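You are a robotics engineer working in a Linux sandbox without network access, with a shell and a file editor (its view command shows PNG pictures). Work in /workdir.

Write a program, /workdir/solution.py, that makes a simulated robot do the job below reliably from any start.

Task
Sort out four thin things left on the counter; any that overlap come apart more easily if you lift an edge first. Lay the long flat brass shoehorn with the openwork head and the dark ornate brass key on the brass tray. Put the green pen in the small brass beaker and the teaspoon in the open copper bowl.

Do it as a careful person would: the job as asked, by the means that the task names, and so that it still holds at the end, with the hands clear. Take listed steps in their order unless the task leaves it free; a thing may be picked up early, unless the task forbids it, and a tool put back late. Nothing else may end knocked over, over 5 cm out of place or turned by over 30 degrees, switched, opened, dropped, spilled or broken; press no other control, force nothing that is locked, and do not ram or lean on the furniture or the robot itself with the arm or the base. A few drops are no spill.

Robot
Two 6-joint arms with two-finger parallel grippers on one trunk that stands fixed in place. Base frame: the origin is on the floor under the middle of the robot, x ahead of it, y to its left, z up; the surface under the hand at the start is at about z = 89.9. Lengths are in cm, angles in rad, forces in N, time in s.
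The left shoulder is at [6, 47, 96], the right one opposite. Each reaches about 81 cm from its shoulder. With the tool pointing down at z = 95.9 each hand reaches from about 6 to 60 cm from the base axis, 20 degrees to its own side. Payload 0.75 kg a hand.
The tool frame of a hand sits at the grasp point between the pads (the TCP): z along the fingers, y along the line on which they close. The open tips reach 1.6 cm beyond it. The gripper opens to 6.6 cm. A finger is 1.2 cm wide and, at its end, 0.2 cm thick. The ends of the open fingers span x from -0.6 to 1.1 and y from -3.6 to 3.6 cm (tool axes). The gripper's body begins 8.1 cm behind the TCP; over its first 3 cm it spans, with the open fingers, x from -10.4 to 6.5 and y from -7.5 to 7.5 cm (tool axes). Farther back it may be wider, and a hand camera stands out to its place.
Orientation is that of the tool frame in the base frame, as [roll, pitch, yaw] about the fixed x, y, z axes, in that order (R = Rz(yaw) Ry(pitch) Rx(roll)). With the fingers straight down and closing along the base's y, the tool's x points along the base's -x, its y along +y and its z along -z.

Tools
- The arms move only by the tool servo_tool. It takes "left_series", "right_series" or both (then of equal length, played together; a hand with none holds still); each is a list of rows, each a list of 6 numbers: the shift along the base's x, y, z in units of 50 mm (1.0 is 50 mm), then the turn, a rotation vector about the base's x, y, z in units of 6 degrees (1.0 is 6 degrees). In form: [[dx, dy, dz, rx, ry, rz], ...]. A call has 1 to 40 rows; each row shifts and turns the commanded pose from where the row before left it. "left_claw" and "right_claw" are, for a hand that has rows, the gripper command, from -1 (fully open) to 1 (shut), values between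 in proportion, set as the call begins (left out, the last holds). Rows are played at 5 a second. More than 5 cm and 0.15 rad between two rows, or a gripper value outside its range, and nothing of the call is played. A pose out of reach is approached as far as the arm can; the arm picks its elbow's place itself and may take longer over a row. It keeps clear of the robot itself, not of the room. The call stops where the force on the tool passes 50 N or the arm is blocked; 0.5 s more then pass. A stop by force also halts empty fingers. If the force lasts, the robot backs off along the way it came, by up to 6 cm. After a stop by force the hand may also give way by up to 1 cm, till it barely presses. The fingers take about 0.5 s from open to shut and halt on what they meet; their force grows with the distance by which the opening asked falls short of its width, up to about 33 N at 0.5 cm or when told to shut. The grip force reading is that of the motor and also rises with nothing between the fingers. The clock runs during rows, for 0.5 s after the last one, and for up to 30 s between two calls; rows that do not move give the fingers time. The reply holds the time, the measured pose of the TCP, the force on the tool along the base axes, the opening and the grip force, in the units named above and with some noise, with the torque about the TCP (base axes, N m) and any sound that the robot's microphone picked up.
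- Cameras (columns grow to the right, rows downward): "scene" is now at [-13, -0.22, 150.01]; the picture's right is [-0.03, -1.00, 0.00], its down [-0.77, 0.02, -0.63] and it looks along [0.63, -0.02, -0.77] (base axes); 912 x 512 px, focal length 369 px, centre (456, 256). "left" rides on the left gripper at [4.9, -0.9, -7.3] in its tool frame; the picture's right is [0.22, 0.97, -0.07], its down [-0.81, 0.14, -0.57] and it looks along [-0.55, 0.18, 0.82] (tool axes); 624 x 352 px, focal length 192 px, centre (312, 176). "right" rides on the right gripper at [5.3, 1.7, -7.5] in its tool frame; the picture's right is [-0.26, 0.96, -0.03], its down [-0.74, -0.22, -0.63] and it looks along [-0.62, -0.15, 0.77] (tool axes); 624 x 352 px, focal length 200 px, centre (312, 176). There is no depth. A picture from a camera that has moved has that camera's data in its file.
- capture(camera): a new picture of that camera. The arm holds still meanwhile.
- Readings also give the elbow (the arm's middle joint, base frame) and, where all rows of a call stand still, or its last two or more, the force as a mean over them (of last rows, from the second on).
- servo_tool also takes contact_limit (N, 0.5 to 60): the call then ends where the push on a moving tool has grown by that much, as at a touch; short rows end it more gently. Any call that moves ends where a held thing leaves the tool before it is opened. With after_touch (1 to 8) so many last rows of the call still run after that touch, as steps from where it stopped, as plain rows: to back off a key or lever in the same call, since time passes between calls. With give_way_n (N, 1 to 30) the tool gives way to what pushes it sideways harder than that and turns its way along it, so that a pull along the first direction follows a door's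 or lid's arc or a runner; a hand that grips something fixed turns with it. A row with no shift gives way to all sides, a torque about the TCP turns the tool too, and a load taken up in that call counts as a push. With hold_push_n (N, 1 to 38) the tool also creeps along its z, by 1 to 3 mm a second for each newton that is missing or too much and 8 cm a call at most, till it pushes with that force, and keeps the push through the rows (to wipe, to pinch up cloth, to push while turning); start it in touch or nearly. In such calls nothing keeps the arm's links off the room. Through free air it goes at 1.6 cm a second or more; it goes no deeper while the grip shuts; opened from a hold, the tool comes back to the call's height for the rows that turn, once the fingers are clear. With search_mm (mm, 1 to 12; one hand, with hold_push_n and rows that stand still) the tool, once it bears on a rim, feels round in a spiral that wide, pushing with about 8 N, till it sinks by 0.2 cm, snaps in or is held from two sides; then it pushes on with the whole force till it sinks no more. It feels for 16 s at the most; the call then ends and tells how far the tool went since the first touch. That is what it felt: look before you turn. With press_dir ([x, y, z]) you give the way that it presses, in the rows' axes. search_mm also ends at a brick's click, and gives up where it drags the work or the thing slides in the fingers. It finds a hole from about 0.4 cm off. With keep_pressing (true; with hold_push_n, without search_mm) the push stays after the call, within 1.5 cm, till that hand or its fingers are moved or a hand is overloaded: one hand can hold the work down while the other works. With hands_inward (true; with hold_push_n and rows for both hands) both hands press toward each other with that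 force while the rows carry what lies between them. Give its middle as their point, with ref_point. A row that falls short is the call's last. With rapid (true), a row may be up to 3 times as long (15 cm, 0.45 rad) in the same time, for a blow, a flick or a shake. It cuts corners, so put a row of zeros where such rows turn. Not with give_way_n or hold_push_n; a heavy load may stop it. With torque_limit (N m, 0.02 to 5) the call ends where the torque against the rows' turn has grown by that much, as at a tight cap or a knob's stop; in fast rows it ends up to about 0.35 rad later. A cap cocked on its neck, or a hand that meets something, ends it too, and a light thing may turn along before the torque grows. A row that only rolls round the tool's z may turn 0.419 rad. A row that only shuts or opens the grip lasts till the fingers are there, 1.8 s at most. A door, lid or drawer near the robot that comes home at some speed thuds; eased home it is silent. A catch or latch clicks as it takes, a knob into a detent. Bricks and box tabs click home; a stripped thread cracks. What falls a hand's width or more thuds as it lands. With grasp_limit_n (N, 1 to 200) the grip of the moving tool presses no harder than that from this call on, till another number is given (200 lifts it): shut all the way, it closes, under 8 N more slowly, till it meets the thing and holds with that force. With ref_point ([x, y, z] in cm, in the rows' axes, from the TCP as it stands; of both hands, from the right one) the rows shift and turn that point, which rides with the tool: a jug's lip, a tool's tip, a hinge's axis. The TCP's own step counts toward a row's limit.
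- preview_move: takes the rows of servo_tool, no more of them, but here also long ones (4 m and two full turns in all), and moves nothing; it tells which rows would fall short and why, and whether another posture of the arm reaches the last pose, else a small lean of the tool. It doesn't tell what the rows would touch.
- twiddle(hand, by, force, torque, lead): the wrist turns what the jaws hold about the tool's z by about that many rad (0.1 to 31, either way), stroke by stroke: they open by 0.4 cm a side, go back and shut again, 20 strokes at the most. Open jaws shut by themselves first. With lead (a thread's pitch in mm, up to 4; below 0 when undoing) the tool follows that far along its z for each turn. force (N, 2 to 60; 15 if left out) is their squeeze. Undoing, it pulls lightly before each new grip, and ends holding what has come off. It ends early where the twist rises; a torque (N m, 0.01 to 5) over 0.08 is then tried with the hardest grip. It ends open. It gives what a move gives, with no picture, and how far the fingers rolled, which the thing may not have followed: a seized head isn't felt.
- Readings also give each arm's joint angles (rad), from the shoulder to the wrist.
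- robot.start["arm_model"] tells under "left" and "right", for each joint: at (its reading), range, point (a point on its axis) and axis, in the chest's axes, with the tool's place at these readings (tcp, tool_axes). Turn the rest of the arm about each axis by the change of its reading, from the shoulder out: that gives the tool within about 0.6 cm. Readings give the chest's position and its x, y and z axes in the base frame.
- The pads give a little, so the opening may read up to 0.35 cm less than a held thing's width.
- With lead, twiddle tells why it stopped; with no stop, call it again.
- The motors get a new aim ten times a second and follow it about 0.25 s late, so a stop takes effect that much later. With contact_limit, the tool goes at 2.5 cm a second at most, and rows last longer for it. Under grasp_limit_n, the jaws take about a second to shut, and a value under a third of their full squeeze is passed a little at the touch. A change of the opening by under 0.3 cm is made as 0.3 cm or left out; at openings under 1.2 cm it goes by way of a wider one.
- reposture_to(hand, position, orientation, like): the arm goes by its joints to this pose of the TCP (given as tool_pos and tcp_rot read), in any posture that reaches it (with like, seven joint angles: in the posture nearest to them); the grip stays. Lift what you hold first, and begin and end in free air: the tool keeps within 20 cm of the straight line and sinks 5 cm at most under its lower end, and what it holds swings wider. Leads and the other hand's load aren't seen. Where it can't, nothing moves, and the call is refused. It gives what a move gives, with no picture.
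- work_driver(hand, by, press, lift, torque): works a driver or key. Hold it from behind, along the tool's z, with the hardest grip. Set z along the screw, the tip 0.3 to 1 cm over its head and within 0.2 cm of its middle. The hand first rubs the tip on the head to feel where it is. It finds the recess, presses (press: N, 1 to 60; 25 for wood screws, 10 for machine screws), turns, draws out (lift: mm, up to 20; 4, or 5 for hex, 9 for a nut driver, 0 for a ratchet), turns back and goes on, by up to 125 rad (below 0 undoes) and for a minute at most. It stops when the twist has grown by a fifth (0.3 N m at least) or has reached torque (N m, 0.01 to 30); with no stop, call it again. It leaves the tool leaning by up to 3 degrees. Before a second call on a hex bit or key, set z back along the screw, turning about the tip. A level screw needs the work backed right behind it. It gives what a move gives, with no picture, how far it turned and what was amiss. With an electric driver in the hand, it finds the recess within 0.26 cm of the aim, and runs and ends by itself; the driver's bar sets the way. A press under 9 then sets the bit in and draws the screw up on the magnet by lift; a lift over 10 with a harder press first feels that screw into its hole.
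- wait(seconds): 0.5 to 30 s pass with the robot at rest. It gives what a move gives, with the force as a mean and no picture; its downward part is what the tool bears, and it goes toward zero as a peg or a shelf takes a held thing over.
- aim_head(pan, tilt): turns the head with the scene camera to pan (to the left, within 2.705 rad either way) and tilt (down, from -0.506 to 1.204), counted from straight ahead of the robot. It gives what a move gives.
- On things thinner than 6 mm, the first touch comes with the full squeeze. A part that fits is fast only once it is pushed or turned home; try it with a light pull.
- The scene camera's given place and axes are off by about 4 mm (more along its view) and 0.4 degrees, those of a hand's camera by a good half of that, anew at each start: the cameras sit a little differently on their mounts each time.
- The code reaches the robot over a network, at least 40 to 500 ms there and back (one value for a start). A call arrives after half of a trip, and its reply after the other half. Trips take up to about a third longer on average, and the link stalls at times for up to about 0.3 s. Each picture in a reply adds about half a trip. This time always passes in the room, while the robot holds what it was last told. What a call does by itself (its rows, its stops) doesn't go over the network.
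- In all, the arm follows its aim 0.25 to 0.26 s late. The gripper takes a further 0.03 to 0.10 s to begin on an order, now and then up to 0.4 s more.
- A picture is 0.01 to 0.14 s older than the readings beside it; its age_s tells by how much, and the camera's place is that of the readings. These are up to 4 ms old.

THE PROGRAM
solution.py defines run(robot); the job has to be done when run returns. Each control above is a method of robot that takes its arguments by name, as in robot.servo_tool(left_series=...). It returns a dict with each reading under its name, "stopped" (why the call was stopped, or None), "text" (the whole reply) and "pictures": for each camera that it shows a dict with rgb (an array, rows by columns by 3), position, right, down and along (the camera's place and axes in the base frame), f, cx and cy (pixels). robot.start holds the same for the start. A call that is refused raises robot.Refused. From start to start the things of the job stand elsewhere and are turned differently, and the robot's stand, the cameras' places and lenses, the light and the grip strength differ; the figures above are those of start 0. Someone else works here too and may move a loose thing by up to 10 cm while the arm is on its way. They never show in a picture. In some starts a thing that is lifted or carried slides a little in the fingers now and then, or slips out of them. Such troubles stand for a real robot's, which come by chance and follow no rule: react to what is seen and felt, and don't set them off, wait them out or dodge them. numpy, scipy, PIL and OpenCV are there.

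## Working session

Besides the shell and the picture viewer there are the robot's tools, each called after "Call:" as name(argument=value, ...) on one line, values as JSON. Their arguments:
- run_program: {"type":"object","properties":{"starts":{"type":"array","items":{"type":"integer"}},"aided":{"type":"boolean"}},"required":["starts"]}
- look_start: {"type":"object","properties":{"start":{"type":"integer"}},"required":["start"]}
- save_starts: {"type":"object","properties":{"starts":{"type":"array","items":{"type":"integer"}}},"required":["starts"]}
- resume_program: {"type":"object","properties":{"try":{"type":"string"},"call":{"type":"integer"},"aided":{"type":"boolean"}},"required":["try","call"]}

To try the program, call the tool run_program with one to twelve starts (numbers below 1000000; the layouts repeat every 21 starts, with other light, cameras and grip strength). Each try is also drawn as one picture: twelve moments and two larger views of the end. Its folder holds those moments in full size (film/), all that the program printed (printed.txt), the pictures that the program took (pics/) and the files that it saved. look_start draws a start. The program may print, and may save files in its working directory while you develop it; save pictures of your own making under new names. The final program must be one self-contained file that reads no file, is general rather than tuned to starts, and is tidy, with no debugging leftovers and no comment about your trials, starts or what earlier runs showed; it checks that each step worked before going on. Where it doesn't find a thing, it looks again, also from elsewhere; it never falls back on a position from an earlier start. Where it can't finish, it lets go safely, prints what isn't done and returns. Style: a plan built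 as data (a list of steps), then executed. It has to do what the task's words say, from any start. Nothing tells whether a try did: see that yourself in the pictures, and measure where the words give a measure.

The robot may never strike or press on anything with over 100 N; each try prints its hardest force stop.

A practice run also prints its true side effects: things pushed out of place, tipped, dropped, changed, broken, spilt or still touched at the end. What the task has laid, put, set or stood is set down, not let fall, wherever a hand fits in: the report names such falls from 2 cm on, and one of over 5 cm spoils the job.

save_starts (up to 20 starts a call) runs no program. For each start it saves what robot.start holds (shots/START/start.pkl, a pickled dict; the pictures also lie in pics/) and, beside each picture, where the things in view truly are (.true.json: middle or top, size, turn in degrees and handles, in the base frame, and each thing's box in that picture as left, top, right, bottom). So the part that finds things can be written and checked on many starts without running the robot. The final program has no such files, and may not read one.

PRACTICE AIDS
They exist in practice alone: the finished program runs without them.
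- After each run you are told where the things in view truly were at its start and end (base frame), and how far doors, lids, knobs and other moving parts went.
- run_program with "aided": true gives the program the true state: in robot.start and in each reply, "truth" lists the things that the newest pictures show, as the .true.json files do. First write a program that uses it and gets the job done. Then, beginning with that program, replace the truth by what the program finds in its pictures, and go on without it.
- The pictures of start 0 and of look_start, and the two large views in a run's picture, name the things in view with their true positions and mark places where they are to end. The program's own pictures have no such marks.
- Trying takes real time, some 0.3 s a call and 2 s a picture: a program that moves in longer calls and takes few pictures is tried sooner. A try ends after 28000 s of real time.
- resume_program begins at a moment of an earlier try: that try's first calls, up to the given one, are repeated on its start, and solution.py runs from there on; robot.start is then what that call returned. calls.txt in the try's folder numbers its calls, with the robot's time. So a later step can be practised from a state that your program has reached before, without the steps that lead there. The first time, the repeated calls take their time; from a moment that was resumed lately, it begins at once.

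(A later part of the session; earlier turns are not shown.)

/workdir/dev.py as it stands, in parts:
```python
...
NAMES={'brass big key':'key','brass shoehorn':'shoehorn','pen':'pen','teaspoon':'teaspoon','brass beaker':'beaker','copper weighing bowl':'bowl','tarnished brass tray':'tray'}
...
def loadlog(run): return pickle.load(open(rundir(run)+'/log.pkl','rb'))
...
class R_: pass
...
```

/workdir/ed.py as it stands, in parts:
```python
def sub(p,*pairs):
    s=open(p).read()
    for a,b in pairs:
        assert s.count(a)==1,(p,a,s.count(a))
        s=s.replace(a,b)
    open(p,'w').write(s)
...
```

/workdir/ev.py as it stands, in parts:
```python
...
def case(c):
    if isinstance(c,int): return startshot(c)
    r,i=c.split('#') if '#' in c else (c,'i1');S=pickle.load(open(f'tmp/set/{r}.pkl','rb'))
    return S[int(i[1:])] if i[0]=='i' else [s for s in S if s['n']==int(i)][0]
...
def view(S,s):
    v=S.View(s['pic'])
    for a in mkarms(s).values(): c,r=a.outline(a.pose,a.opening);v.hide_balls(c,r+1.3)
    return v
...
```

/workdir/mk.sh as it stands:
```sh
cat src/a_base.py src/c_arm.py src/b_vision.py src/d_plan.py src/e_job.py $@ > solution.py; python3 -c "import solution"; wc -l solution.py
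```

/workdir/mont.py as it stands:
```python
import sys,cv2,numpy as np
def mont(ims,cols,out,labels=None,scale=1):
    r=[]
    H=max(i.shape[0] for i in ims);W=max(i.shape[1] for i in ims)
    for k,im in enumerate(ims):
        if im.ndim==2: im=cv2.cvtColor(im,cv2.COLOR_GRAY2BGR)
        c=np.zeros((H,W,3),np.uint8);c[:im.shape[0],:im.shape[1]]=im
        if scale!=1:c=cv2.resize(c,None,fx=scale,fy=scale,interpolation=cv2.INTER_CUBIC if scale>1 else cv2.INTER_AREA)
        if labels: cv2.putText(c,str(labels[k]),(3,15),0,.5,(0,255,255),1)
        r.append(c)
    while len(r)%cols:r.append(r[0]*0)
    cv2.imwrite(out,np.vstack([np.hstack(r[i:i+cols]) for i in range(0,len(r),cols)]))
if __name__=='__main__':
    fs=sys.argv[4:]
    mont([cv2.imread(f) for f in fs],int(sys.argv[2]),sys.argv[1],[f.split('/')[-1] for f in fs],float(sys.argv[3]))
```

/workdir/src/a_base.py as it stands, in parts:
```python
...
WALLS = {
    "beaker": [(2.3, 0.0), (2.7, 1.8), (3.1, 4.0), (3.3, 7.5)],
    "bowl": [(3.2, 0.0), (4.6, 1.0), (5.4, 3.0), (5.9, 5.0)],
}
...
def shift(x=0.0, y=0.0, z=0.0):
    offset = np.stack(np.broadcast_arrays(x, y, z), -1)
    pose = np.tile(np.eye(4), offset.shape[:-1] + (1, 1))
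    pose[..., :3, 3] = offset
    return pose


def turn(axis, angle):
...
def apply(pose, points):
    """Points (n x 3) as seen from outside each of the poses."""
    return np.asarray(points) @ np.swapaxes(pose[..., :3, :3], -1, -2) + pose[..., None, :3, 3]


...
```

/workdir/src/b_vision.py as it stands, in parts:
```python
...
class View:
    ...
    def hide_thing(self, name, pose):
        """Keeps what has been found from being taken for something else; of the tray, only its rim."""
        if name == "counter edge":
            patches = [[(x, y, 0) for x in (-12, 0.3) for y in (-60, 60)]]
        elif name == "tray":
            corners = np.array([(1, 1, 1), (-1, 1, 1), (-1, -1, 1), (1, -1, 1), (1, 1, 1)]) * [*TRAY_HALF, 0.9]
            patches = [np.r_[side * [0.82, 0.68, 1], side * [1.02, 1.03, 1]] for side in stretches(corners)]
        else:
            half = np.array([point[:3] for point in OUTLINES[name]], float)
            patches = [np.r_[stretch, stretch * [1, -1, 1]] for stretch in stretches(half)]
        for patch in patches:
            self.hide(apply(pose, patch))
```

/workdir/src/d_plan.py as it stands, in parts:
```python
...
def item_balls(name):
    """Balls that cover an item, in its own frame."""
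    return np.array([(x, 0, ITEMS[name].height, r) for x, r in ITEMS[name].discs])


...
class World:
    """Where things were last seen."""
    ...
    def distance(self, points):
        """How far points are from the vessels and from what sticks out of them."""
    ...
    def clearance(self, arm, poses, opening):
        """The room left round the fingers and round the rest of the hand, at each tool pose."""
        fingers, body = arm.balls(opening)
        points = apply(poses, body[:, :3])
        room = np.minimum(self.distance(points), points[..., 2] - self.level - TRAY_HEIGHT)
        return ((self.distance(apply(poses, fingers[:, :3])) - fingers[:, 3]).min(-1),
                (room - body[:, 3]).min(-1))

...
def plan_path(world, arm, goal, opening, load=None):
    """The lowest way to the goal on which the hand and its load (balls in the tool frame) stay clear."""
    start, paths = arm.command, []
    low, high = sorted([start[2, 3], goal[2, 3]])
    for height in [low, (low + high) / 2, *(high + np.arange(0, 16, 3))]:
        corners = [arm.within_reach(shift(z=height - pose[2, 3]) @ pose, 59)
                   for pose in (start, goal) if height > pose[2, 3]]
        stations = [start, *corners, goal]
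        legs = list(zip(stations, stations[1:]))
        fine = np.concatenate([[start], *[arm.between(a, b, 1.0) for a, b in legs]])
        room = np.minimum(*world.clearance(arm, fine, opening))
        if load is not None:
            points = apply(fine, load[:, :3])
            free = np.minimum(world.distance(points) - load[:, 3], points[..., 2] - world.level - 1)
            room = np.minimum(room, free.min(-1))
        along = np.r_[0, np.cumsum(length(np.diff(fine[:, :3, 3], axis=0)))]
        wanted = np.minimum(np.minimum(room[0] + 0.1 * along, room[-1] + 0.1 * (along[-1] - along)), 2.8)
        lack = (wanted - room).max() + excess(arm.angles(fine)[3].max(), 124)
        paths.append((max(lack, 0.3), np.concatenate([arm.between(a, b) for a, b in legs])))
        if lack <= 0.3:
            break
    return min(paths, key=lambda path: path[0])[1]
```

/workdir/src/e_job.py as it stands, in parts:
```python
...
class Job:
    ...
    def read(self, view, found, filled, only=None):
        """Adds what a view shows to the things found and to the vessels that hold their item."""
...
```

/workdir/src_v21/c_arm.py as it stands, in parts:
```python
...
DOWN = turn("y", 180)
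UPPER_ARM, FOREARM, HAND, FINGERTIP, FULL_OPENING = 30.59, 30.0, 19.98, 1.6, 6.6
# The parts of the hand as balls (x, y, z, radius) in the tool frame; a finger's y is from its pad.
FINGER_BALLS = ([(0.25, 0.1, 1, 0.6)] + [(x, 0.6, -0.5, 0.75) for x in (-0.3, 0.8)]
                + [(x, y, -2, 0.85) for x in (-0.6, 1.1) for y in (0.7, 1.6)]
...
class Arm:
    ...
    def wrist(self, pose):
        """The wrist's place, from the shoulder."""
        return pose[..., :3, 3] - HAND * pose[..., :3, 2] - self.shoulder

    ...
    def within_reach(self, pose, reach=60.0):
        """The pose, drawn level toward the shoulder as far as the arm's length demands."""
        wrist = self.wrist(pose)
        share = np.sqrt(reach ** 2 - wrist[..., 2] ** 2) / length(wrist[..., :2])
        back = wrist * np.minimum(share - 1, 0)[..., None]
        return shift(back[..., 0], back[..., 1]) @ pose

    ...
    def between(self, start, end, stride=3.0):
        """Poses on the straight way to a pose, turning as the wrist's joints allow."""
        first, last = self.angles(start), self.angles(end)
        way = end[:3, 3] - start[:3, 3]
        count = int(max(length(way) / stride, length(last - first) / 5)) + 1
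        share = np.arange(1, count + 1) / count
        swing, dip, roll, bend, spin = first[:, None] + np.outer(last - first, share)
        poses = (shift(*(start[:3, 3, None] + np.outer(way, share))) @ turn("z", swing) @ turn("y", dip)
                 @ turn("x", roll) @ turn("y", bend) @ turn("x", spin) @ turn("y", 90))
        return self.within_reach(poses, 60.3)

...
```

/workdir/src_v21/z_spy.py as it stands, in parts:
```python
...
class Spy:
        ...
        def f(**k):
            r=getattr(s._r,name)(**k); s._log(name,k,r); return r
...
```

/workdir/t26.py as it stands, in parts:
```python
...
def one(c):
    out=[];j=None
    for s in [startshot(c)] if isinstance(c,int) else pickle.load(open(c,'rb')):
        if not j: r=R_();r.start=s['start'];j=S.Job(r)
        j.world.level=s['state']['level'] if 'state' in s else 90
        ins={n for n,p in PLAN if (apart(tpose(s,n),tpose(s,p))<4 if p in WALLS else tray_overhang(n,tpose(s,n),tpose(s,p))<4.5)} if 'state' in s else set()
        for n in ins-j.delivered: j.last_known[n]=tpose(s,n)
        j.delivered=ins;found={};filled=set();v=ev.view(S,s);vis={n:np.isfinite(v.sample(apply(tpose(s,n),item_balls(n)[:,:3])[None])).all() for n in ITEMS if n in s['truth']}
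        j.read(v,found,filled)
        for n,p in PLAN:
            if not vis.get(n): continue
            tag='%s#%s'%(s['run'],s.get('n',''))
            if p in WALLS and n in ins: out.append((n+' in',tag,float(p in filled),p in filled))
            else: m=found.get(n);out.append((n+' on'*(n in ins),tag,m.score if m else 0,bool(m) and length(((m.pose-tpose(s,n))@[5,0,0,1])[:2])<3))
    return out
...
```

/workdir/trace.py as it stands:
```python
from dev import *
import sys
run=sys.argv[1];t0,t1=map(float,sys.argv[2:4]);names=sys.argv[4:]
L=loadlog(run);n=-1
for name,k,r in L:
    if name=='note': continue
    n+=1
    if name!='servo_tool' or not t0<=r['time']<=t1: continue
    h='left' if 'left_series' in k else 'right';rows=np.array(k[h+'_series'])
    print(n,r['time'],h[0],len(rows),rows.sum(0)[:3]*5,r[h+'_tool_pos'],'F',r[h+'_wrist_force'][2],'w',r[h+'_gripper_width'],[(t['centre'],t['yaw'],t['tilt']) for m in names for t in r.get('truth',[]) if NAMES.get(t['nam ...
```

Call:
run_program(starts=[155,22,37], aided=true)

```text
start 155: the program ran to its end; ended at 520 s after 278 calls; force stops 0; side effects: none; picture: runs/022_start155/film.png
truly, at the start (base frame, cm): brass big key middle [48.7, -27.6, 90.7], turned -83.0 degrees; tarnished brass tray middle [67.5, -27.5, 91.2], turned -83.0 degrees; teaspoon middle [53.9, -13.5, 91.1], turned -83.0 degrees; copper weighing bowl middle [60.2, -4.5, 92.9], turned -86.0 degrees; brass shoehorn middle [47.8, -15.3, 90.7], turned -3.0 degrees; pen middle [33.5, -6.0, 90.9], turned 84.0 degrees; brass beaker middle [66.3, 6.1, 94.2], turned 121.0 degrees; gift card middle [31.9, 71.1, 90.5], turned -3.0 degrees; coin middle [51.4, 59.7, 90.5], turned -83.0 degrees; card reader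 enter key middle [53.7, 64.9, 92.9], slid to -0.0 (shut 0.0, open 0.2); coin middle [55.3, 60.7, 90.5], turned -83.0 degrees; card reader cancel key middle [52.9, 68.1, 92.9], slid to -0.0 (shut 0.0, open 0.2); card reader five key middle [56.4, 67.3, 93.5], slid to -0.0 (shut 0.0, open 0.2)
truly, at the end (base frame, cm): brass big key middle [63.7, -32.1, 91.0], turned -166.0 degrees; tarnished brass tray middle [67.1, -27.6, 91.2], turned -82.0 degrees; teaspoon middle [59.5, -2.5, 94.1], turned -125.0 degrees; copper weighing bowl middle [59.0, -4.7, 92.9], turned -83.0 degrees; brass shoehorn middle [67.6, -28.0, 91.2], turned -142.0 degrees; pen middle [65.7, 4.2, 97.6], turned -107.0 degrees; brass beaker middle [66.3, 6.1, 94.2], turned 121.0 degrees; coin middle [51.4, 59.7, 90.5], turned -83.0 degrees; gift card middle [31.9, 71.1, 90.5], turned -3.0 degrees; coin middle [55.3, 60.7, 90.5], turned -83.0 degrees; card reader middle [60.4, 68.4, 93.1], turned -75.0 degrees
truly, parts that move: card reader enter key slides from 0 (shut) to 2 (open) mm: -0 at the start, -0 to -0 on the way, -0 at the end; card reader cancel key slides from 0 (shut) to 2 (open) mm: -0 at the start, -0 to -0 on the way, -0 at the end; card reader five key slides from 0 (shut) to 2 (open) mm: -0 at the start, -0 to -0 on the way, -0 at the end; right stock cupboard door turns from 0 (shut) to 108 (open) degrees: 0 at the start, 0 to 0 on the way, 0 at the end; counter kettle bail turns from 0 (shut) to 70 (open) degrees: 0 at the start, 0 to 0 on the way, 0 at the end; left hot plate heat dial turns from 210 (shut) to 0 (open) degrees: 210 at the start, 210 to 210 on the way, 210 at the end; counter clamp spindle slides from 0 (shut) to 16 (open) mm: -0 at the start, -0 to -0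 on the way, -0 at the end; counter pressure cooker yoke turns from 0 (shut) to 70 (open) degrees: 0 at the start, 0 to 0 on the way, 0 at the end
Done: shoehorn to the tray
Done: key to the tray
Done: pen to the beaker
Done: teaspoon to the bowl

start 22: the program ran to its end; ended at 855 s after 455 calls; force stops 0; side effects: copper bowl was pushed out of place; picture: runs/022_start22/film.png
truly, at the start (base frame, cm): brass big key middle [49.1, -23.4, 89.7], turned -83.0 degrees; tarnished brass tray middle [67.7, -24.6, 90.2], turned -85.0 degrees; teaspoon middle [54.2, -9.2, 90.2], turned -83.0 degrees; copper weighing bowl middle [64.8, 2.1, 92.0], turned 83.0 degrees; brass shoehorn middle [48.2, -11.1, 89.7], turned -3.0 degrees; pen middle [34.4, 16.5, 90.0], turned -87.0 degrees; brass beaker middle [58.8, 22.2, 93.2], turned 84.0 degrees
truly, at the end (base frame, cm): brass big key middle [63.9, -20.5, 90.0], turned -4.0 degrees; tarnished brass tray middle [67.7, -24.6, 90.2], turned -85.0 degrees; teaspoon middle [67.8, 7.5, 93.1], turned 101.0 degrees; copper weighing bowl middle [67.9, 9.5, 92.0], turned 79.0 degrees; brass shoehorn middle [68.0, -24.1, 90.3], turned -25.0 degrees; pen middle [60.1, 20.7, 96.5], turned 129.0 degrees; brass beaker middle [58.8, 22.2, 93.2], turned 84.0 degrees; coin middle [51.3, 64.0, 89.6], turned -83.0 degrees; gift card middle [31.7, 75.2, 89.5], turned -3.0 degrees; card reader enter key middle [53.6, 69.2, 91.9], slid to -0.0 (shut 0.0, open 0.2); coin middle [55.2, 65.0, 89.6], turned -83.0 degrees; card reader cancel key middle [52.7, 72.3, 91.9], slid to -0.0 (shut 0.0, open 0.2); card reader five key middle [56.3, 71.6, 92.5], slid to -0.0 (shut 0.0, open 0.2)
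truly, parts that move: card reader five key slides from 0 (shut) to 2 (open) mm: -0 at the start, -0 to -0 on the way, -0 at the end; card reader cancel key slides from 0 (shut) to 2 (open) mm: -0 at the start, -0 to -0 on the way, -0 at the end; shop scale tare button slides from 0 (shut) to 2 (open) mm: -0 at the start, -0 to -0 on the way, -0 at the end; left stock cupboard door turns from 0 (shut) to 108 (open) degrees: 0 at the start, 0 to 0 on the way, 0 at the end; counter kettle bail turns from 0 (shut) to 70 (open) degrees: 0 at the start, 0 to 0 on the way, 0 at the end; right stock cupboard door turns from 0 (shut) to 108 (open) degrees: 0 at the start, 0 to 0 on the way, 0 at the end; left hot plate heat dial turns from 210 (shut) to 0 (open) degrees: 210 at the start, 210 to 210 on the way, 210 at the end; counter pressure cooker yoke turns from 0 (shut) to 70 (open) degrees: 0 at the start, 0 to 0 on the way, 0 at the end
The key: stopped in row 5 (right hand): the held thing left the tool; the commanded pose is now the measured one
The teaspoon: stopped in row 7 (right hand): the held thing left the tool; the commanded pose is now the measured one
The teaspoon: the bowl is no longer to be seen
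The teaspoon: no hand can reach it and take it there
Done: shoehorn to the tray
Done: key to the tray
Done: pen to the beaker
Done: teaspoon to the bowl

start 37: the program ran to its end; ended at 551 s after 296 calls; force stops 0; side effects: teaspoon was let fall 2 cm into its place; picture: runs/022_start37/film.png
truly, at the start (base frame, cm): brass big key middle [44.8, -15.1, 90.7], turned -96.0 degrees; tarnished brass tray middle [63.2, -19.2, 91.2], turned -96.0 degrees; teaspoon middle [53.0, -2.5, 91.1], turned -96.0 degrees; copper weighing bowl middle [61.5, 4.5, 92.9], turned -98.0 degrees; brass shoehorn middle [46.7, -2.9, 90.7], turned -16.0 degrees; pen middle [48.6, 19.6, 90.9], turned -1.0 degrees; brass beaker middle [62.8, 19.6, 94.2], turned -91.0 degrees
truly, at the end (base frame, cm): brass big key middle [65.2, -23.9, 91.0], turned -30.0 degrees; tarnished brass tray middle [63.2, -19.2, 91.2], turned -96.0 degrees; teaspoon middle [62.9, 6.0, 94.1], turned -152.0 degrees; copper weighing bowl middle [61.5, 4.2, 92.9], turned -100.0 degrees; brass shoehorn middle [63.6, -19.0, 91.2], turned -37.0 degrees; pen middle [62.8, 17.6, 97.5], turned 90.0 degrees; brass beaker middle [62.8, 19.6, 94.2], turned -91.0 degrees; mug middle [62.8, -58.4, 95.2], turned 104.0 degrees; steel teapot lid middle [60.1, -73.2, 101.7], turned 24.0 degrees; guarantee card middle [63.2, -36.8, 90.6], turned -6.0 degrees; top right unit drawer middle [48.7, -64.9, 78.3], slid to 0.0 (shut 0.0, open 47.5); steel teapot middle [60.1, -73.2, 95.9], turned 24.0 degrees
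truly, parts that move: top right unit drawer slides from 0 (shut) to 475 (open) mm: 0 at the start, 0 to 0 on the way, 0 at the end; counter kettle bail turns from 0 (shut) to 70 (open) degrees: 0 at the start, 0 to 0 on the way, 0 at the end; right stock cupboard door turns from 0 (shut) to 108 (open) degrees: 0 at the start, 0 to 0 on the way, 0 at the end; right hot plate heat dial turns from 210 (shut) to 0 (open) degrees: 210 at the start, 210 to 210 on the way, 210 at the end; left hot plate heat dial turns from 210 (shut) to 0 (open) degrees: 210 at the start, 210 to 210 on the way, 210 at the end; shop scale tare button slides from 0 (shut) to 2 (open) mm: -0 at the start, -0 to -0 on the way, -0 at the end; left stock cupboard door turns from 0 (shut) to 108 (open) degrees: 0 at the start, 0 to 0 on the way, 0 at the end; counter pressure cooker yoke turns from 0 (shut) to 70 (open) degrees: 0 at the start, 0 to 0 on the way, 0 at the end
The pen: it is not where it was seen
Done: shoehorn to the tray
Done: key to the tray
Done: pen to the beaker
Done: teaspoon to the bowl
```

```bash
cd /workdir; python3 rep.py 22 | grep "teaspoon" | cut -c1-400;  python3 rep.py 22.22 | tail -9 | grep "^ #" | cut -c1-12 | tr '\n' ' '
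```

```text
   teaspoon r>bowl c2.6 g0.3 l10 c8 s-1| 0.44 0.37 0.38 0.33 0.33 e[ 0.1 -0.   0.2] w0.45 off[-0.6  1.9] m0.42/0.3 m0.25/0.1 down dz-0.3 sag0.3 w0.47 err[-0.8  1.4 -0.6] bowl moved [-1.2 -0.2] bowl moved [-1.2 -0.2] bowl moved [-1.2 -0.2] bowl moved [-1.2 -0.2] bowl moved [-1.2 -0.2]
   teaspoon r>bowl c13.8 g0.3 l-7 c-13 s+1| 0.61 0.60 0.54 0.57 0.57 e[-0.  -0.   0.1] w0.18 off[ 0.5 -0.1] !!!bring t468 the held thing left the tool; the     
   teaspoon l>bowl c12.2 g-2.2 l34 c13 s+1| 0.56 0.44 0.38 0.46 0.50 e[-0.   0.1  0.2] w0.18 off[ 0.2 -0.2] !!!has_moved t580 the bowl is no longer to be seen !!!bring t580 the bowl is no longer to be seen m0.24/68.3 m0.24/68.3 down dz-0.0 sag2.3 w0.18 bowl moved [3.1 7.3] bowl moved [3.1 7.3] bowl moved [3.1 7.3] bowl moved [3.1 7.3] bowl moved [3.1 7.3]
   teaspoon l>bowl c11.4 g-2.2 l14 c14 s+1| 0.26 0.48 0.28 0.43 0.29 0.30 0.35 e[-0.1 -0.1 -0. ] w0.61 off[-0.1 -0.1] m0.39/0.8 m0.09/31.6 down dz0.1 sag2.4 w0.61 err[-0.7  0.5 -0.1]     
 #430 t796  co.44 be.68 bo.57 tr.39 sh.48A.47T.53 ke.59A.60T.58 peV.46 pe.19A.17T.00 teV.45 te.42A.63T.14  lev 0.04 [-0.34  0.19] BAD teaspoon [ 6.48 11.52]
   teaspoon r>bowl c11.9 g0.3 l-12 c-20 s+1| 0.28 0.70 0.49 0.42 0.46 e[-0.  -0.1  0.1] w0.43 off[-0.1 -0.8] m0.43/0.6 m0.34/0.6 down dz-0.2 sag0.9 w0.38 err[-0.3  0.2  0.6]     
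 #241 t437    #293 t535    #360 t666    #430 t796    #455 t854   
```

```bash
cd /workdir; python3 trace.py 22.22 452 470 teaspoon bowl | cut -c1-190; echo; python3 trace.py 22.22 563 612 teaspoon bowl | cut -c1-190; echo;  python3 trace.py 22.22 700 740 teaspoon bowl | cut -c1-190
```

```text
251 452.9 r 2 [ 0.04 -0.09 -0.34] [54.15, -9.37, 92.45] F 5.1 w 2.59 [([54.2, -9.2, 90.2], -83.0, 0), ([64.8, 2.1, 92.0], 83.0, 0)]
252 454.1 r 2 [-0.03  0.05 -0.37] [54.19, -9.37, 92.19] F 6.0 w 2.59 [([54.2, -9.2, 90.2], -83.0, 0), ([64.8, 2.1, 92.0], 83.0, 0)]
253 455.2 r 2 [-0.07  0.05 -0.35] [54.15, -9.4, 91.72] F 4.6 w 2.59 [([54.2, -9.2, 90.2], -83.0, 0), ([64.8, 2.1, 92.0], 83.0, 0)]
254 456.3 r 2 [-0.03  0.08 -0.37] [54.2, -9.35, 91.57] F 11.9 w 2.59 [([54.2, -9.2, 90.2], -83.0, 0), ([64.8, 2.1, 92.0], 83.0, 0)]
255 457.4 r 2 [-0.08  0.03 -0.33] [54.2, -9.35, 91.57] F 12.9 w 2.61 [([54.2, -9.2, 90.2], -83.0, 0), ([64.8, 2.1, 92.0], 83.0, 0)]
256 458.5 r 2 [-0.08  0.03 -0.3 ] [54.19, -9.36, 91.57] F 12.9 w 2.59 [([54.2, -9.2, 90.2], -83.0, 0), ([64.8, 2.1, 92.0], 83.0, 0)]
257 459.6 r 2 [-0.07  0.04 -0.3 ] [54.19, -9.37, 91.58] F 15.1 w 2.61 [([54.2, -9.2, 90.2], -83.0, 0), ([64.8, 2.1, 92.0], 83.0, 0)]
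259 461.9 r 4 [0. 0. 0.] [54.03, -9.27, 91.27] F 6.5 w 0.18 [([53.9, -9.1, 90.5], -92.0, 71), ([64.8, 2.1, 92.0], 83.0, 0)]
261 463.9 r 5 [0.17 0.13 4.  ] [54.05, -9.12, 92.48] F 2.4 w 0.18 [([53.9, -9.0, 91.7], -91.0, 70), ([64.8, 2.1, 92.0], 83.0, 0)]
262 465.7 r 5 [0.01 0.01 1.79] [54.07, -9.13, 94.13] F -0.1 w 0.18 [([54.0, -8.9, 93.3], -91.0, 69), ([64.8, 2.1, 92.0], 83.0, 0)]
264 468.4 r 25 [ 9.56 10.85  5.46] [53.84, -9.01, 102.72] F -9.4 w 0.0 [([55.1, -4.8, 90.2], -28.0, 18), ([64.8, 2.1, 92.0], 83.0, 0)] stopped in row 7 (right hand): the held thing left the 

310 563.4 l 2 [-0.1  -0.03 -0.3 ] [53.0, -3.4, 91.46] F 15.6 w 2.54 [([55.1, -4.8, 90.2], -28.0, 18), ([64.8, 2.1, 92.0], 83.0, 0)]
312 565.6 l 4 [0. 0. 0.] [53.19, -3.07, 91.2] F 14.0 w 0.18 [([55.5, -4.1, 90.6], -18.0, 78), ([64.8, 2.1, 92.0], 83.0, 0)]
314 567.6 l 5 [ 0.15 -0.16  4.35] [52.68, -3.19, 91.23] F -3.4 w 0.18 [([55.0, -4.3, 90.6], -18.0, 78), ([64.8, 2.1, 92.0], 83.0, 0)]
315 569.3 l 5 [-0.01  0.01  2.97] [52.46, -3.3, 93.65] F -1.4 w 0.18 [([54.8, -4.4, 93.1], -18.0, 77), ([64.8, 2.1, 92.0], 83.0, 0)]
316 571.0 l 5 [-0.01  0.01  0.55] [52.48, -3.23, 93.78] F -6.6 w 0.18 [([54.8, -4.3, 93.2], -18.0, 77), ([64.8, 2.1, 92.0], 83.0, 0)]
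317 572.8 l 5 [-0.01  0.01  0.42] [52.64, -3.38, 94.58] F -4.7 w 0.18 [([54.9, -4.5, 94.0], -18.0, 77), ([64.8, 2.1, 92.0], 83.0, 0)]
319 578.0 l 21 [8.23 5.   4.57] [60.42, 1.2, 101.9] F -5.1 w 0.18 [([61.7, 1.5, 99.5], 43.0, 63), ([67.9, 9.3, 92.0], 79.0, 0)]
320 579.5 l 4 [0.12 0.35 1.32] [60.71, 1.68, 102.98] F -8.5 w 0.18 [([62.0, 2.2, 100.5], 37.0, 63), ([67.9, 9.3, 92.0], 79.0, 0)]
323 585.5 l 22 [-15.38   1.85 -10.22] [45.34, 3.74, 91.99] F 0.9 w 0.18 [([47.5, 5.4, 91.8], 41.0, 82), ([67.9, 9.4, 92.0], 79.0, 0)]
324 587.5 l 6 [-0.06  0.02  2.33] [45.32, 3.95, 93.16] F -9.2 w 0.18 [([47.5, 5.6, 93.0], 42.0, 83), ([67.9, 9.4, 92.0], 79.0, 0)]
325 589.0 l 4 [-0.04 -0.19  1.46] [45.38, 3.65, 95.05] F -8.8 w 0.18 [([47.5, 5.3, 94.8], 42.0, 82), ([67.9, 9.4, 92.0], 79.0, 0)]
327 591.7 l 7 [-0.1   0.11 -2.5 ] [45.16, 3.71, 92.95] F -0.6 w 0.18 [([47.3, 5.4, 92.8], 42.0, 82), ([67.9, 9.4, 92.0], 79.0, 0)]
328 593.2 l 4 [ 0.12  0.05 -1.14] [45.25, 3.54, 92.6] F 2.0 w 0.18 [([47.4, 5.2, 92.4], 41.0, 81), ([67.9, 9.4, 92.0], 79.0, 0)]
329 594.5 l 3 [ 0.03  0.22 -0.9 ] [45.1, 3.82, 91.28] F 0.4 w 0.18 [([47.3, 5.5, 91.1], 41.0, 82), ([67.9, 9.4, 92.0], 79.0, 0)]
331 597.6 l 4 [0. 0. 0.] [45.09, 3.82, 91.27] F 1.6 w 1.66 [([47.4, 5.3, 90.2], 52.0, 0), ([67.9, 9.4, 92.0], 79.0, 0)]
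332 599.3 l 5 [ 0.02 -0.04  3.  ] [45.14, 3.86, 93.74] F -0.4 w 1.66 [([47.4, 5.3, 90.2], 52.0, 0), ([67.9, 9.4, 92.0], 79.0, 0)]
333 601.1 l 5 [-0.    0.01  0.53] [45.13, 3.82, 93.95] F -4.7 w 1.66 [([47.4, 5.3, 90.2], 52.0, 0), ([67.9, 9.4, 92.0], 79.0, 0)]
334 603.2 l 7 [-2.48 -0.29  5.12] [43.08, 3.48, 99.03] F -5.9 w 1.66 [([47.4, 5.3, 90.2], 52.0, 0), ([67.9, 9.4, 92.0], 79.0, 0)]
335 608.8 l 24 [-12.76  43.39  11.77] [30.6, 46.86, 113.05] F -9.7 w 6.59 [([47.4, 5.3, 90.2], 52.0, 0), ([67.9, 9.4, 92.0], 79.0, 0)]

382 700.2 l 2 [ 0.01  0.06 -0.3 ] [45.36, 3.03, 91.45] F 19.2 w 2.67 [([47.4, 5.3, 90.2], 52.0, 0), ([67.9, 9.4, 92.0], 79.0, 0)]
383 701.3 l 2 [ 0.01  0.07 -0.3 ] [45.38, 3.02, 91.46] F 21.2 w 2.69 [([47.4, 5.3, 90.2], 52.0, 0), ([67.9, 9.4, 92.0], 79.0, 0)]
385 703.5 l 4 [0. 0. 0.] [45.51, 2.88, 91.25] F 17.6 w 0.61 [([47.6, 5.2, 90.2], 55.0, 1), ([67.9, 9.4, 92.0], 79.0, 0)]
387 705.6 l 5 [ 0.13 -0.17  3.9 ] [45.33, 3.06, 91.37] F -2.2 w 0.61 [([47.3, 5.4, 90.3], 55.0, 1), ([67.9, 9.4, 92.0], 79.0, 0)]
388 707.3 l 5 [-0.01  0.01  2.88] [45.37, 3.02, 93.96] F -5.4 w 0.61 [([47.4, 5.3, 92.8], 55.0, 2), ([67.9, 9.4, 92.0], 79.0, 0)]
390 714.2 l 29 [20.15  3.71  5.55] [65.62, 6.44, 102.02] F 1.6 w 0.61 [([66.4, 7.8, 99.3], 94.0, 60), ([67.9, 9.4, 92.0], 79.0, 0)]
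391 715.7 l 4 [-0.02  0.39  1.17] [65.71, 6.73, 102.17] F -7.0 w 0.61 [([66.5, 8.2, 99.5], 94.0, 60), ([67.9, 9.4, 92.0], 79.0, 0)]
392 717.2 l 4 [-0.11  0.1   1.32] [65.61, 6.83, 104.17] F -4.0 w 0.61 [([66.4, 8.2, 101.4], 94.0, 60), ([67.9, 9.4, 92.0], 79.0, 0)]
395 720.2 l 7 [ 0.99 -0.   -2.5 ] [66.52, 6.86, 101.93] F 2.4 w 0.61 [([67.3, 8.3, 99.2], 94.0, 60), ([67.9, 9.4, 92.0], 79.0, 0)]
396 722.4 l 7 [ 0.08 -0.03 -2.5 ] [66.72, 6.92, 98.67] F 3.5 w 0.61 [([67.5, 8.3, 96.0], 94.0, 60), ([67.9, 9.4, 92.0], 79.0, 0)]
397 723.9 l 4 [-0.12 -0.09 -1.04] [66.71, 6.99, 97.26] F 1.9 w 0.61 [([67.3, 8.5, 94.7], 98.0, 55), ([67.9, 9.5, 92.0], 79.0, 0)]
400 726.9 l 4 [0. 0. 0.] [66.7, 6.97, 97.26] F 2.0 w 1.71 [([67.8, 7.5, 93.1], 101.0, 29), ([67.9, 9.5, 92.0], 79.0, 0)]
401 728.6 l 5 [-0.07  0.06  1.5 ] [66.54, 6.93, 96.86] F -5.8 w 1.71 [([67.8, 7.5, 93.1], 101.0, 29), ([67.9, 9.5, 92.0], 79.0, 0)]
402 730.1 l 4 [-1.68  0.44  1.  ] [65.02, 7.48, 97.87] F -0.7 w 2.51 [([67.8, 7.5, 93.1], 101.0, 29), ([67.9, 9.5, 92.0], 79.0, 0)]
403 731.9 l 5 [-0.11  0.09  1.5 ] [64.91, 7.39, 99.29] F -1.1 w 2.51 [([67.8, 7.5, 93.1], 101.0, 29), ([67.9, 9.5, 92.0], 79.0, 0)]
404 734.0 l 7 [-3.39  0.91  3.92] [62.01, 8.16, 103.72] F -0.8 w 2.51 [([67.8, 7.5, 93.1], 101.0, 29), ([67.9, 9.5, 92.0], 79.0, 0)]
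405 738.8 l 20 [-31.18  38.3    6.45] [30.85, 46.8, 113.22] F 7.1 w 6.59 [([67.8, 7.5, 93.1], 101.0, 29), ([67.9, 9.5, 92.0], 79.0, 0)]
```

View /workdir/runs/022_start22/film.png

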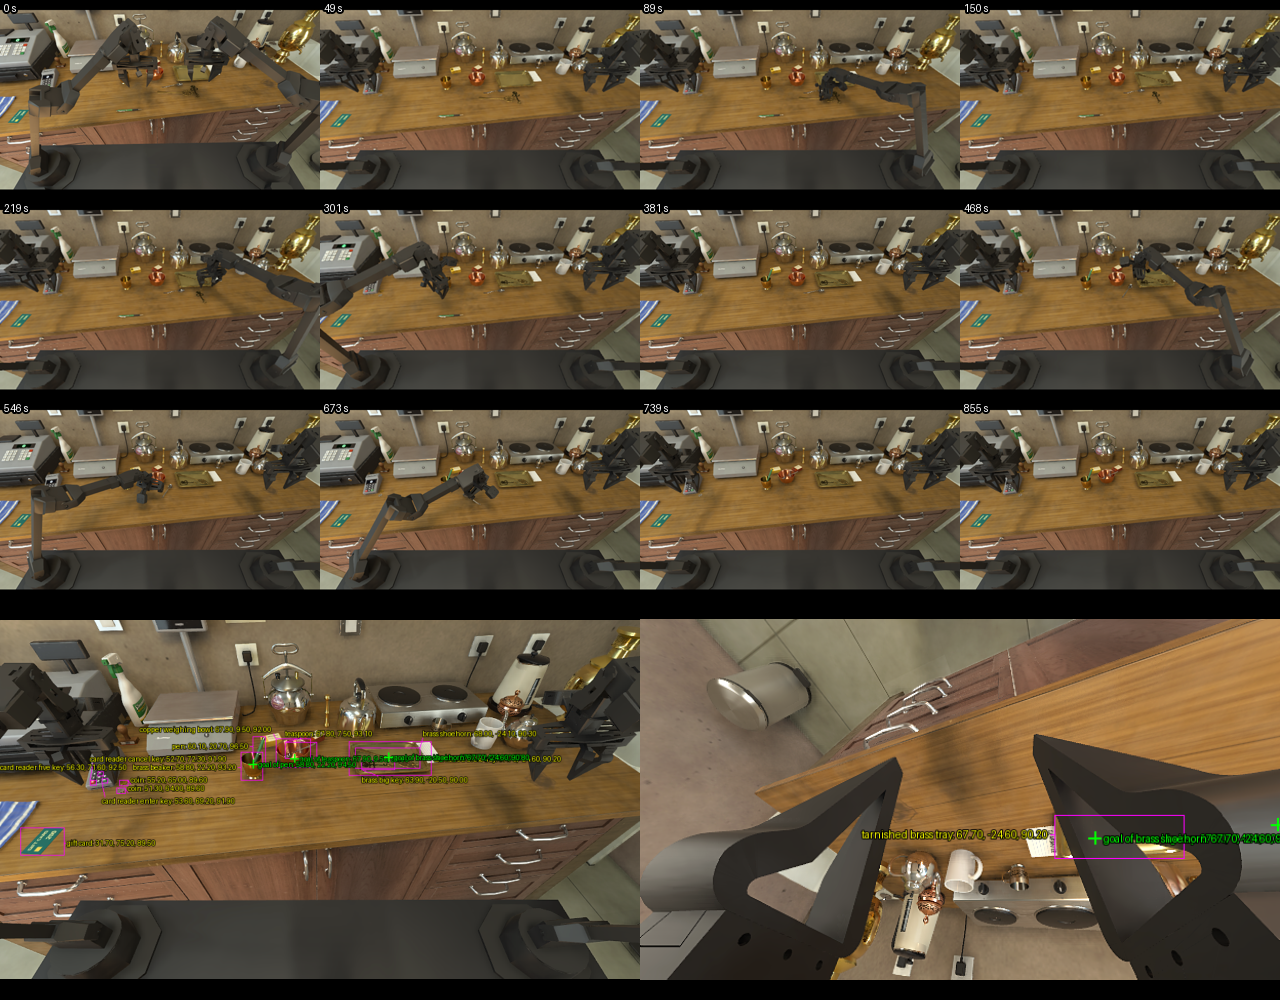

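```bash
cd /workdir; cat > t30.py <<'EOF'
"""commanded path of a call against the vessels"""
from dev import *
import sys
L=loadlog(sys.argv[1]);n=-1;T={};N=int(sys.argv[2]);r_=R_();r_.start=L[0][2];A={h:Arm(r_,h) for h in('left','right')}
for name,k,r in L:
    if name=='note':
        if 'level' in r: st=r
        continue
    n+=1
    if name=='servo_tool':
        h='left' if 'left_series' in k else 'right';a=A[h]
        if n==N: print('sag',a.sag,'level',st['level'],st['poses']['bowl'][:2,3],T['bowl']['centre']);W=World(st['level'],[0,0,0]);W.poses=st['poses'];b=item_balls(st['held']);s0=a.sag
        for row in np.array(k[h+'_series']):
            c=a.command.copy();c[:3,3]+=5*row[:3];c[:3,:3]=Rot.from_rotvec(6*row[3:],degrees=True).as_matrix()@c[:3,:3];a.command=c
            if n==N:
                p=apply(c@np.linalg.inv(st['route']['grasp']),b[:,:3])
                print(c[:3,3],'wrist',a.wrist(c),'scoop',p[-1],'room %.1f sagged %.1f'%tuple((W.distance(p-[0,0,d])-b[:,3]).min() for d in(0,s0)),np.ravel(W.clearance(a,c[None],.2)),np.ravel(W.clearance(a,shift(z=-s0)@c[None],.2)))
        a.reading=r
        if r['stopped']: a.command=a.pose
        if n==N: print('sag',a.sag);break
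    for t in r.get('truth',[]):
        if t['name'] in NAMES:T[NAMES[t['name']]]=t
EOF
python3 t30.py 22.22 319; grep -l "pushed" runs/*/printed.txt | head; python3 sv.py 22.22 318 321
```

```text
sag 4.068659994510753 level 89.54 [64.81  2.29] [64.8, 2.1, 92.0]
[52.72 -3.2  98.88] wrist [ 37.75 -39.35  17.06] scoop [60.28 -7.59 98.82] room 5.1 sagged 3.6 [7.24 8.41] [5.32 4.34]
[53.13 -2.95 99.11] wrist [ 38.08 -39.01  17.16] scoop [60.96 -6.83 98.9 ] room 4.5 sagged 2.7 [6.92 8.8 ] [4.96 4.73]
[53.54 -2.7  99.33] wrist [ 38.4  -38.67  17.27] scoop [61.6  -6.07 98.94] room 4.0 sagged 1.8 [6.64 9.23] [4.62 5.16]
[53.96 -2.45 99.56] wrist [ 38.72 -38.34  17.37] scoop [62.19 -5.31 98.95] room 3.6 sagged 0.9 [6.38 9.71] [4.32 5.64]
[54.37 -2.2  99.79] wrist [ 39.04 -38.01  17.47] scoop [62.74 -4.55 98.93] room 3.3 sagged -0.0 [ 6.15 10.01] [4.04 5.94]
[ 54.78  -1.95 100.02] wrist [ 39.36 -37.68  17.57] scoop [63.24 -3.81 98.87] room 3.1 sagged -0.8 [5.97 9.97] [3.71 5.9 ]
[ 55.19  -1.7  100.25] wrist [ 39.67 -37.35  17.66] scoop [63.69 -3.08 98.79] room 3.0 sagged -1.1 [5.82 9.95] [3.38 5.89]
[ 55.6   -1.45 100.48] wrist [ 39.98 -37.02  17.76] scoop [64.1  -2.38 98.68] room 3.0 sagged -0.6 [5.71 9.97] [3.08 5.9 ]
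[ 56.01  -1.2  100.71] wrist [ 40.29 -36.7   17.85] scoop [64.47 -1.69 98.55] room 3.1 sagged 0.0 [ 5.64 10.02] [2.76 5.95]
[ 56.42  -0.95 100.94] wrist [ 40.6  -36.38  17.94] scoop [64.78 -1.04 98.4 ] room 3.3 sagged 0.5 [ 5.62 10.1 ] [2.45 6.03]
[ 56.84  -0.7  101.16] wrist [ 40.91 -36.07  18.03] scoop [65.06 -0.42 98.23] room 3.5 sagged 0.9 [ 5.64 10.22] [2.19 6.15]
[ 57.25  -0.45 101.39] wrist [ 41.21 -35.75  18.11] scoop [65.3   0.16 98.04] room 3.8 sagged 1.2 [ 5.7  10.24] [2.02 6.3 ]
[ 57.66  -0.2  101.62] wrist [ 41.51 -35.44  18.2 ] scoop [65.49  0.7  97.85] room 4.0 sagged 1.3 [ 5.81 10.13] [1.94 6.45]
[ 58.07   0.05 101.85] wrist [ 41.82 -35.13  18.28] scoop [65.65  1.2  97.66] room 4.2 sagged 1.6 [ 5.95 10.03] [1.96 6.48]
[ 58.48   0.3  102.08] wrist [ 42.12 -34.83  18.37] scoop [65.78  1.66 97.46] room 4.3 sagged 1.9 [6.14 9.95] [2.08 6.45]
[ 58.89   0.55 102.31] wrist [ 42.41 -34.52  18.45] scoop [65.87  2.07 97.27] room 4.2 sagged 2.3 [6.35 9.87] [2.28 6.43]
[ 59.3    0.8  102.54] wrist [ 42.71 -34.22  18.53] scoop [65.94  2.42 97.08] room 4.1 sagged 2.6 [6.6  9.81] [2.56 6.42]
[ 59.72   1.05 102.77] wrist [ 43.01 -33.93  18.61] scoop [65.98  2.73 96.91] room 3.9 sagged 2.5 [6.87 9.76] [2.89 6.42]
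[ 60.13   1.3  102.99] wrist [ 43.3  -33.63  18.68] scoop [66.    2.99 96.75] room 3.7 sagged 2.3 [7.17 9.72] [3.13 6.42]
[ 60.54   1.55 103.22] wrist [ 43.59 -33.34  18.76] scoop [66.01  3.2  96.61] room 3.6 sagged 2.1 [7.36 9.69] [3.3  6.42]
[ 60.54   1.55 103.22] wrist [ 43.59 -33.34  18.76] scoop [66.01  3.2  96.61] room 3.6 sagged 2.1 [7.36 9.69] [3.3  6.42]
sag 1.3228888312683154
runs/008_start1/printed.txt
```

View /workdir/tmp/z.png

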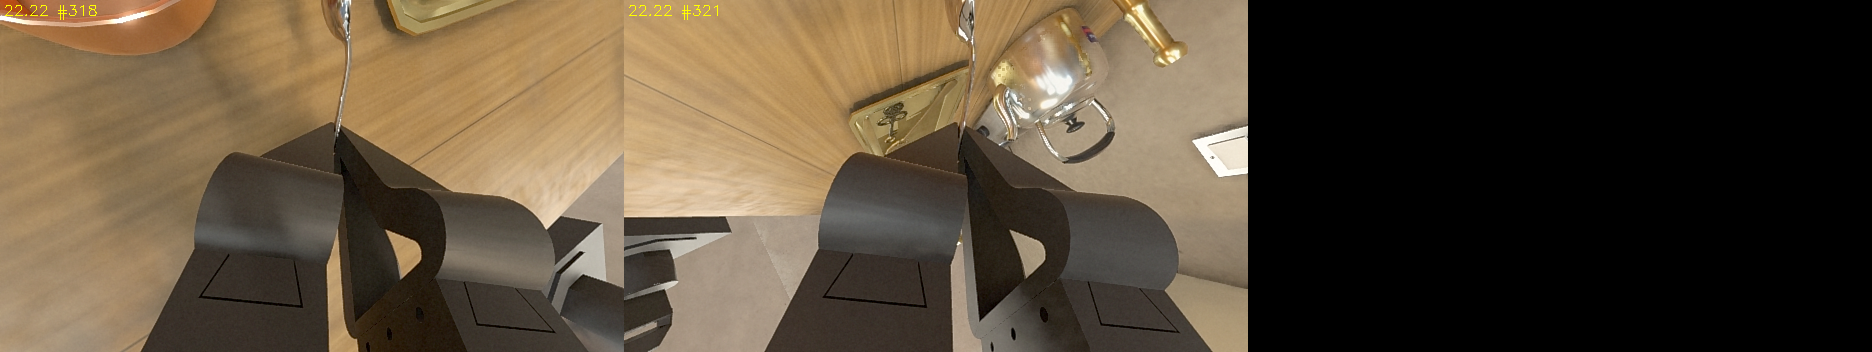

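```bash
cd /workdir; cat > e.py <<'EOF'
from ed import *
sub('src/d_plan.py',('''    """The lowest way to the goal on which the hand and its load (balls in the tool frame) stay clear."""
    start, paths = arm.command, []
''','''    """The lowest way to the goal on which the hand and its load (balls in the tool frame) stay clear.

    It is commanded higher by as much as the arm sags.
    """
    sag = max(arm.sag, 0)
    start, paths = shift(z=-sag) @ arm.command, []
'''),
('    return min(paths, key=lambda path: path[0])[1]','    return arm.within_reach(shift(z=sag) @ min(paths, key=lambda path: path[0])[1], LONGEST_REACH)'))
sub('src/c_arm.py',('self.within_reach(poses, 60.3)','self.within_reach(poses, LONGEST_REACH)'),
('30.59, 30.0, 19.98, 1.6, 6.6\n','30.59, 30.0, 19.98, 1.6, 6.6\nLONGEST_REACH = 60.3  # of the wrist from the shoulder\n'))
sub('src/b_vision.py',('''        else:
            half = np.array''','''        elif name in WALLS:
            patches = [np.concatenate(apply(turn("z", np.arange(0, 360, 20)), [(r, 0, h) for r, h in WALLS[name]]))]
        else:
            half = np.array'''))
EOF
python3 e.py; cat > t31.py <<'EOF'
"""items believed delivered that still lie on the counter"""
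import ev,types,sys
from dev import *
from multiprocessing import Pool
S=types.ModuleType('S');exec(''.join(open(f'src/{f}.py').read() for f in('a_base','c_arm','b_vision','d_plan','e_job')),S.__dict__)
S.PLAINEST_FIRST=['pen','teaspoon']
def one(c):
    s=ev.case(c);r=R_();r.start=s['start'];out=c
    for d in(set(),{'pen','teaspoon'}):
        j=S.Job(r);j.world.level=s['state']['level'];j.world.delivered=d;f={};fi=set();j.read(ev.view(S,s),f,fi)
        out+=' | '+' '.join('%s %.2f'%(n,f[n].score) for n in S.PLAINEST_FIRST if n in f)+' '+str(fi or '')
    return out
with Pool(2) as P: print(*P.map(one,['15.45#22','15.42#22','12.3#23','9.1#25','13.21#23','13.29#21']),sep='\n')
EOF
python3 t31.py
```

```text
15.45#22 | pen 0.59 teaspoon 0.57  | pen 0.59 teaspoon 0.57 
15.42#22 | pen 0.61 teaspoon 0.52  | pen 0.61 teaspoon 0.52 
12.3#23 | pen 0.60 teaspoon 0.69  | pen 0.60 teaspoon 0.69 
9.1#25 | pen 0.41 teaspoon 0.50  | pen 0.41 teaspoon 0.50 
13.21#23 | pen 0.65 teaspoon 0.54  | pen 0.65 teaspoon 0.54 
13.29#21 | pen 0.64 teaspoon 0.42  | pen 0.64 teaspoon 0.42 
```

```bash
cd /workdir; sed -i 's/j\.delivered/j.world.delivered/g' t26.py; timeout 200 python3 mock.py 0 5,stop,slide 12,slip,move | grep -v "Done\|\[move"; sh mk.sh src/z_spy.py; nohup python3 t26.py shots > tmp/t26s.txt 2>&1 &
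```

```text
== start 0 []
  calls 168 inside {'pen': 'beaker', 'teaspoon': 'bowl'} [0.4, -0.2] 4s
== start 5 ['stop', 'slide']
The shoehorn: force
Taking the hands clear: force
The shoehorn: force
The key: force
The pen: force
The teaspoon: force
  calls 245 inside {'pen': 'beaker', 'teaspoon': 'bowl'} [0.4, 0.1] 8s
== start 12 ['slip', 'move']
  [slip key]
  calls 241 inside {'pen': 'beaker', 'teaspoon': 'bowl'} [0.4, -2.9] 5s
1175 solution.py
```

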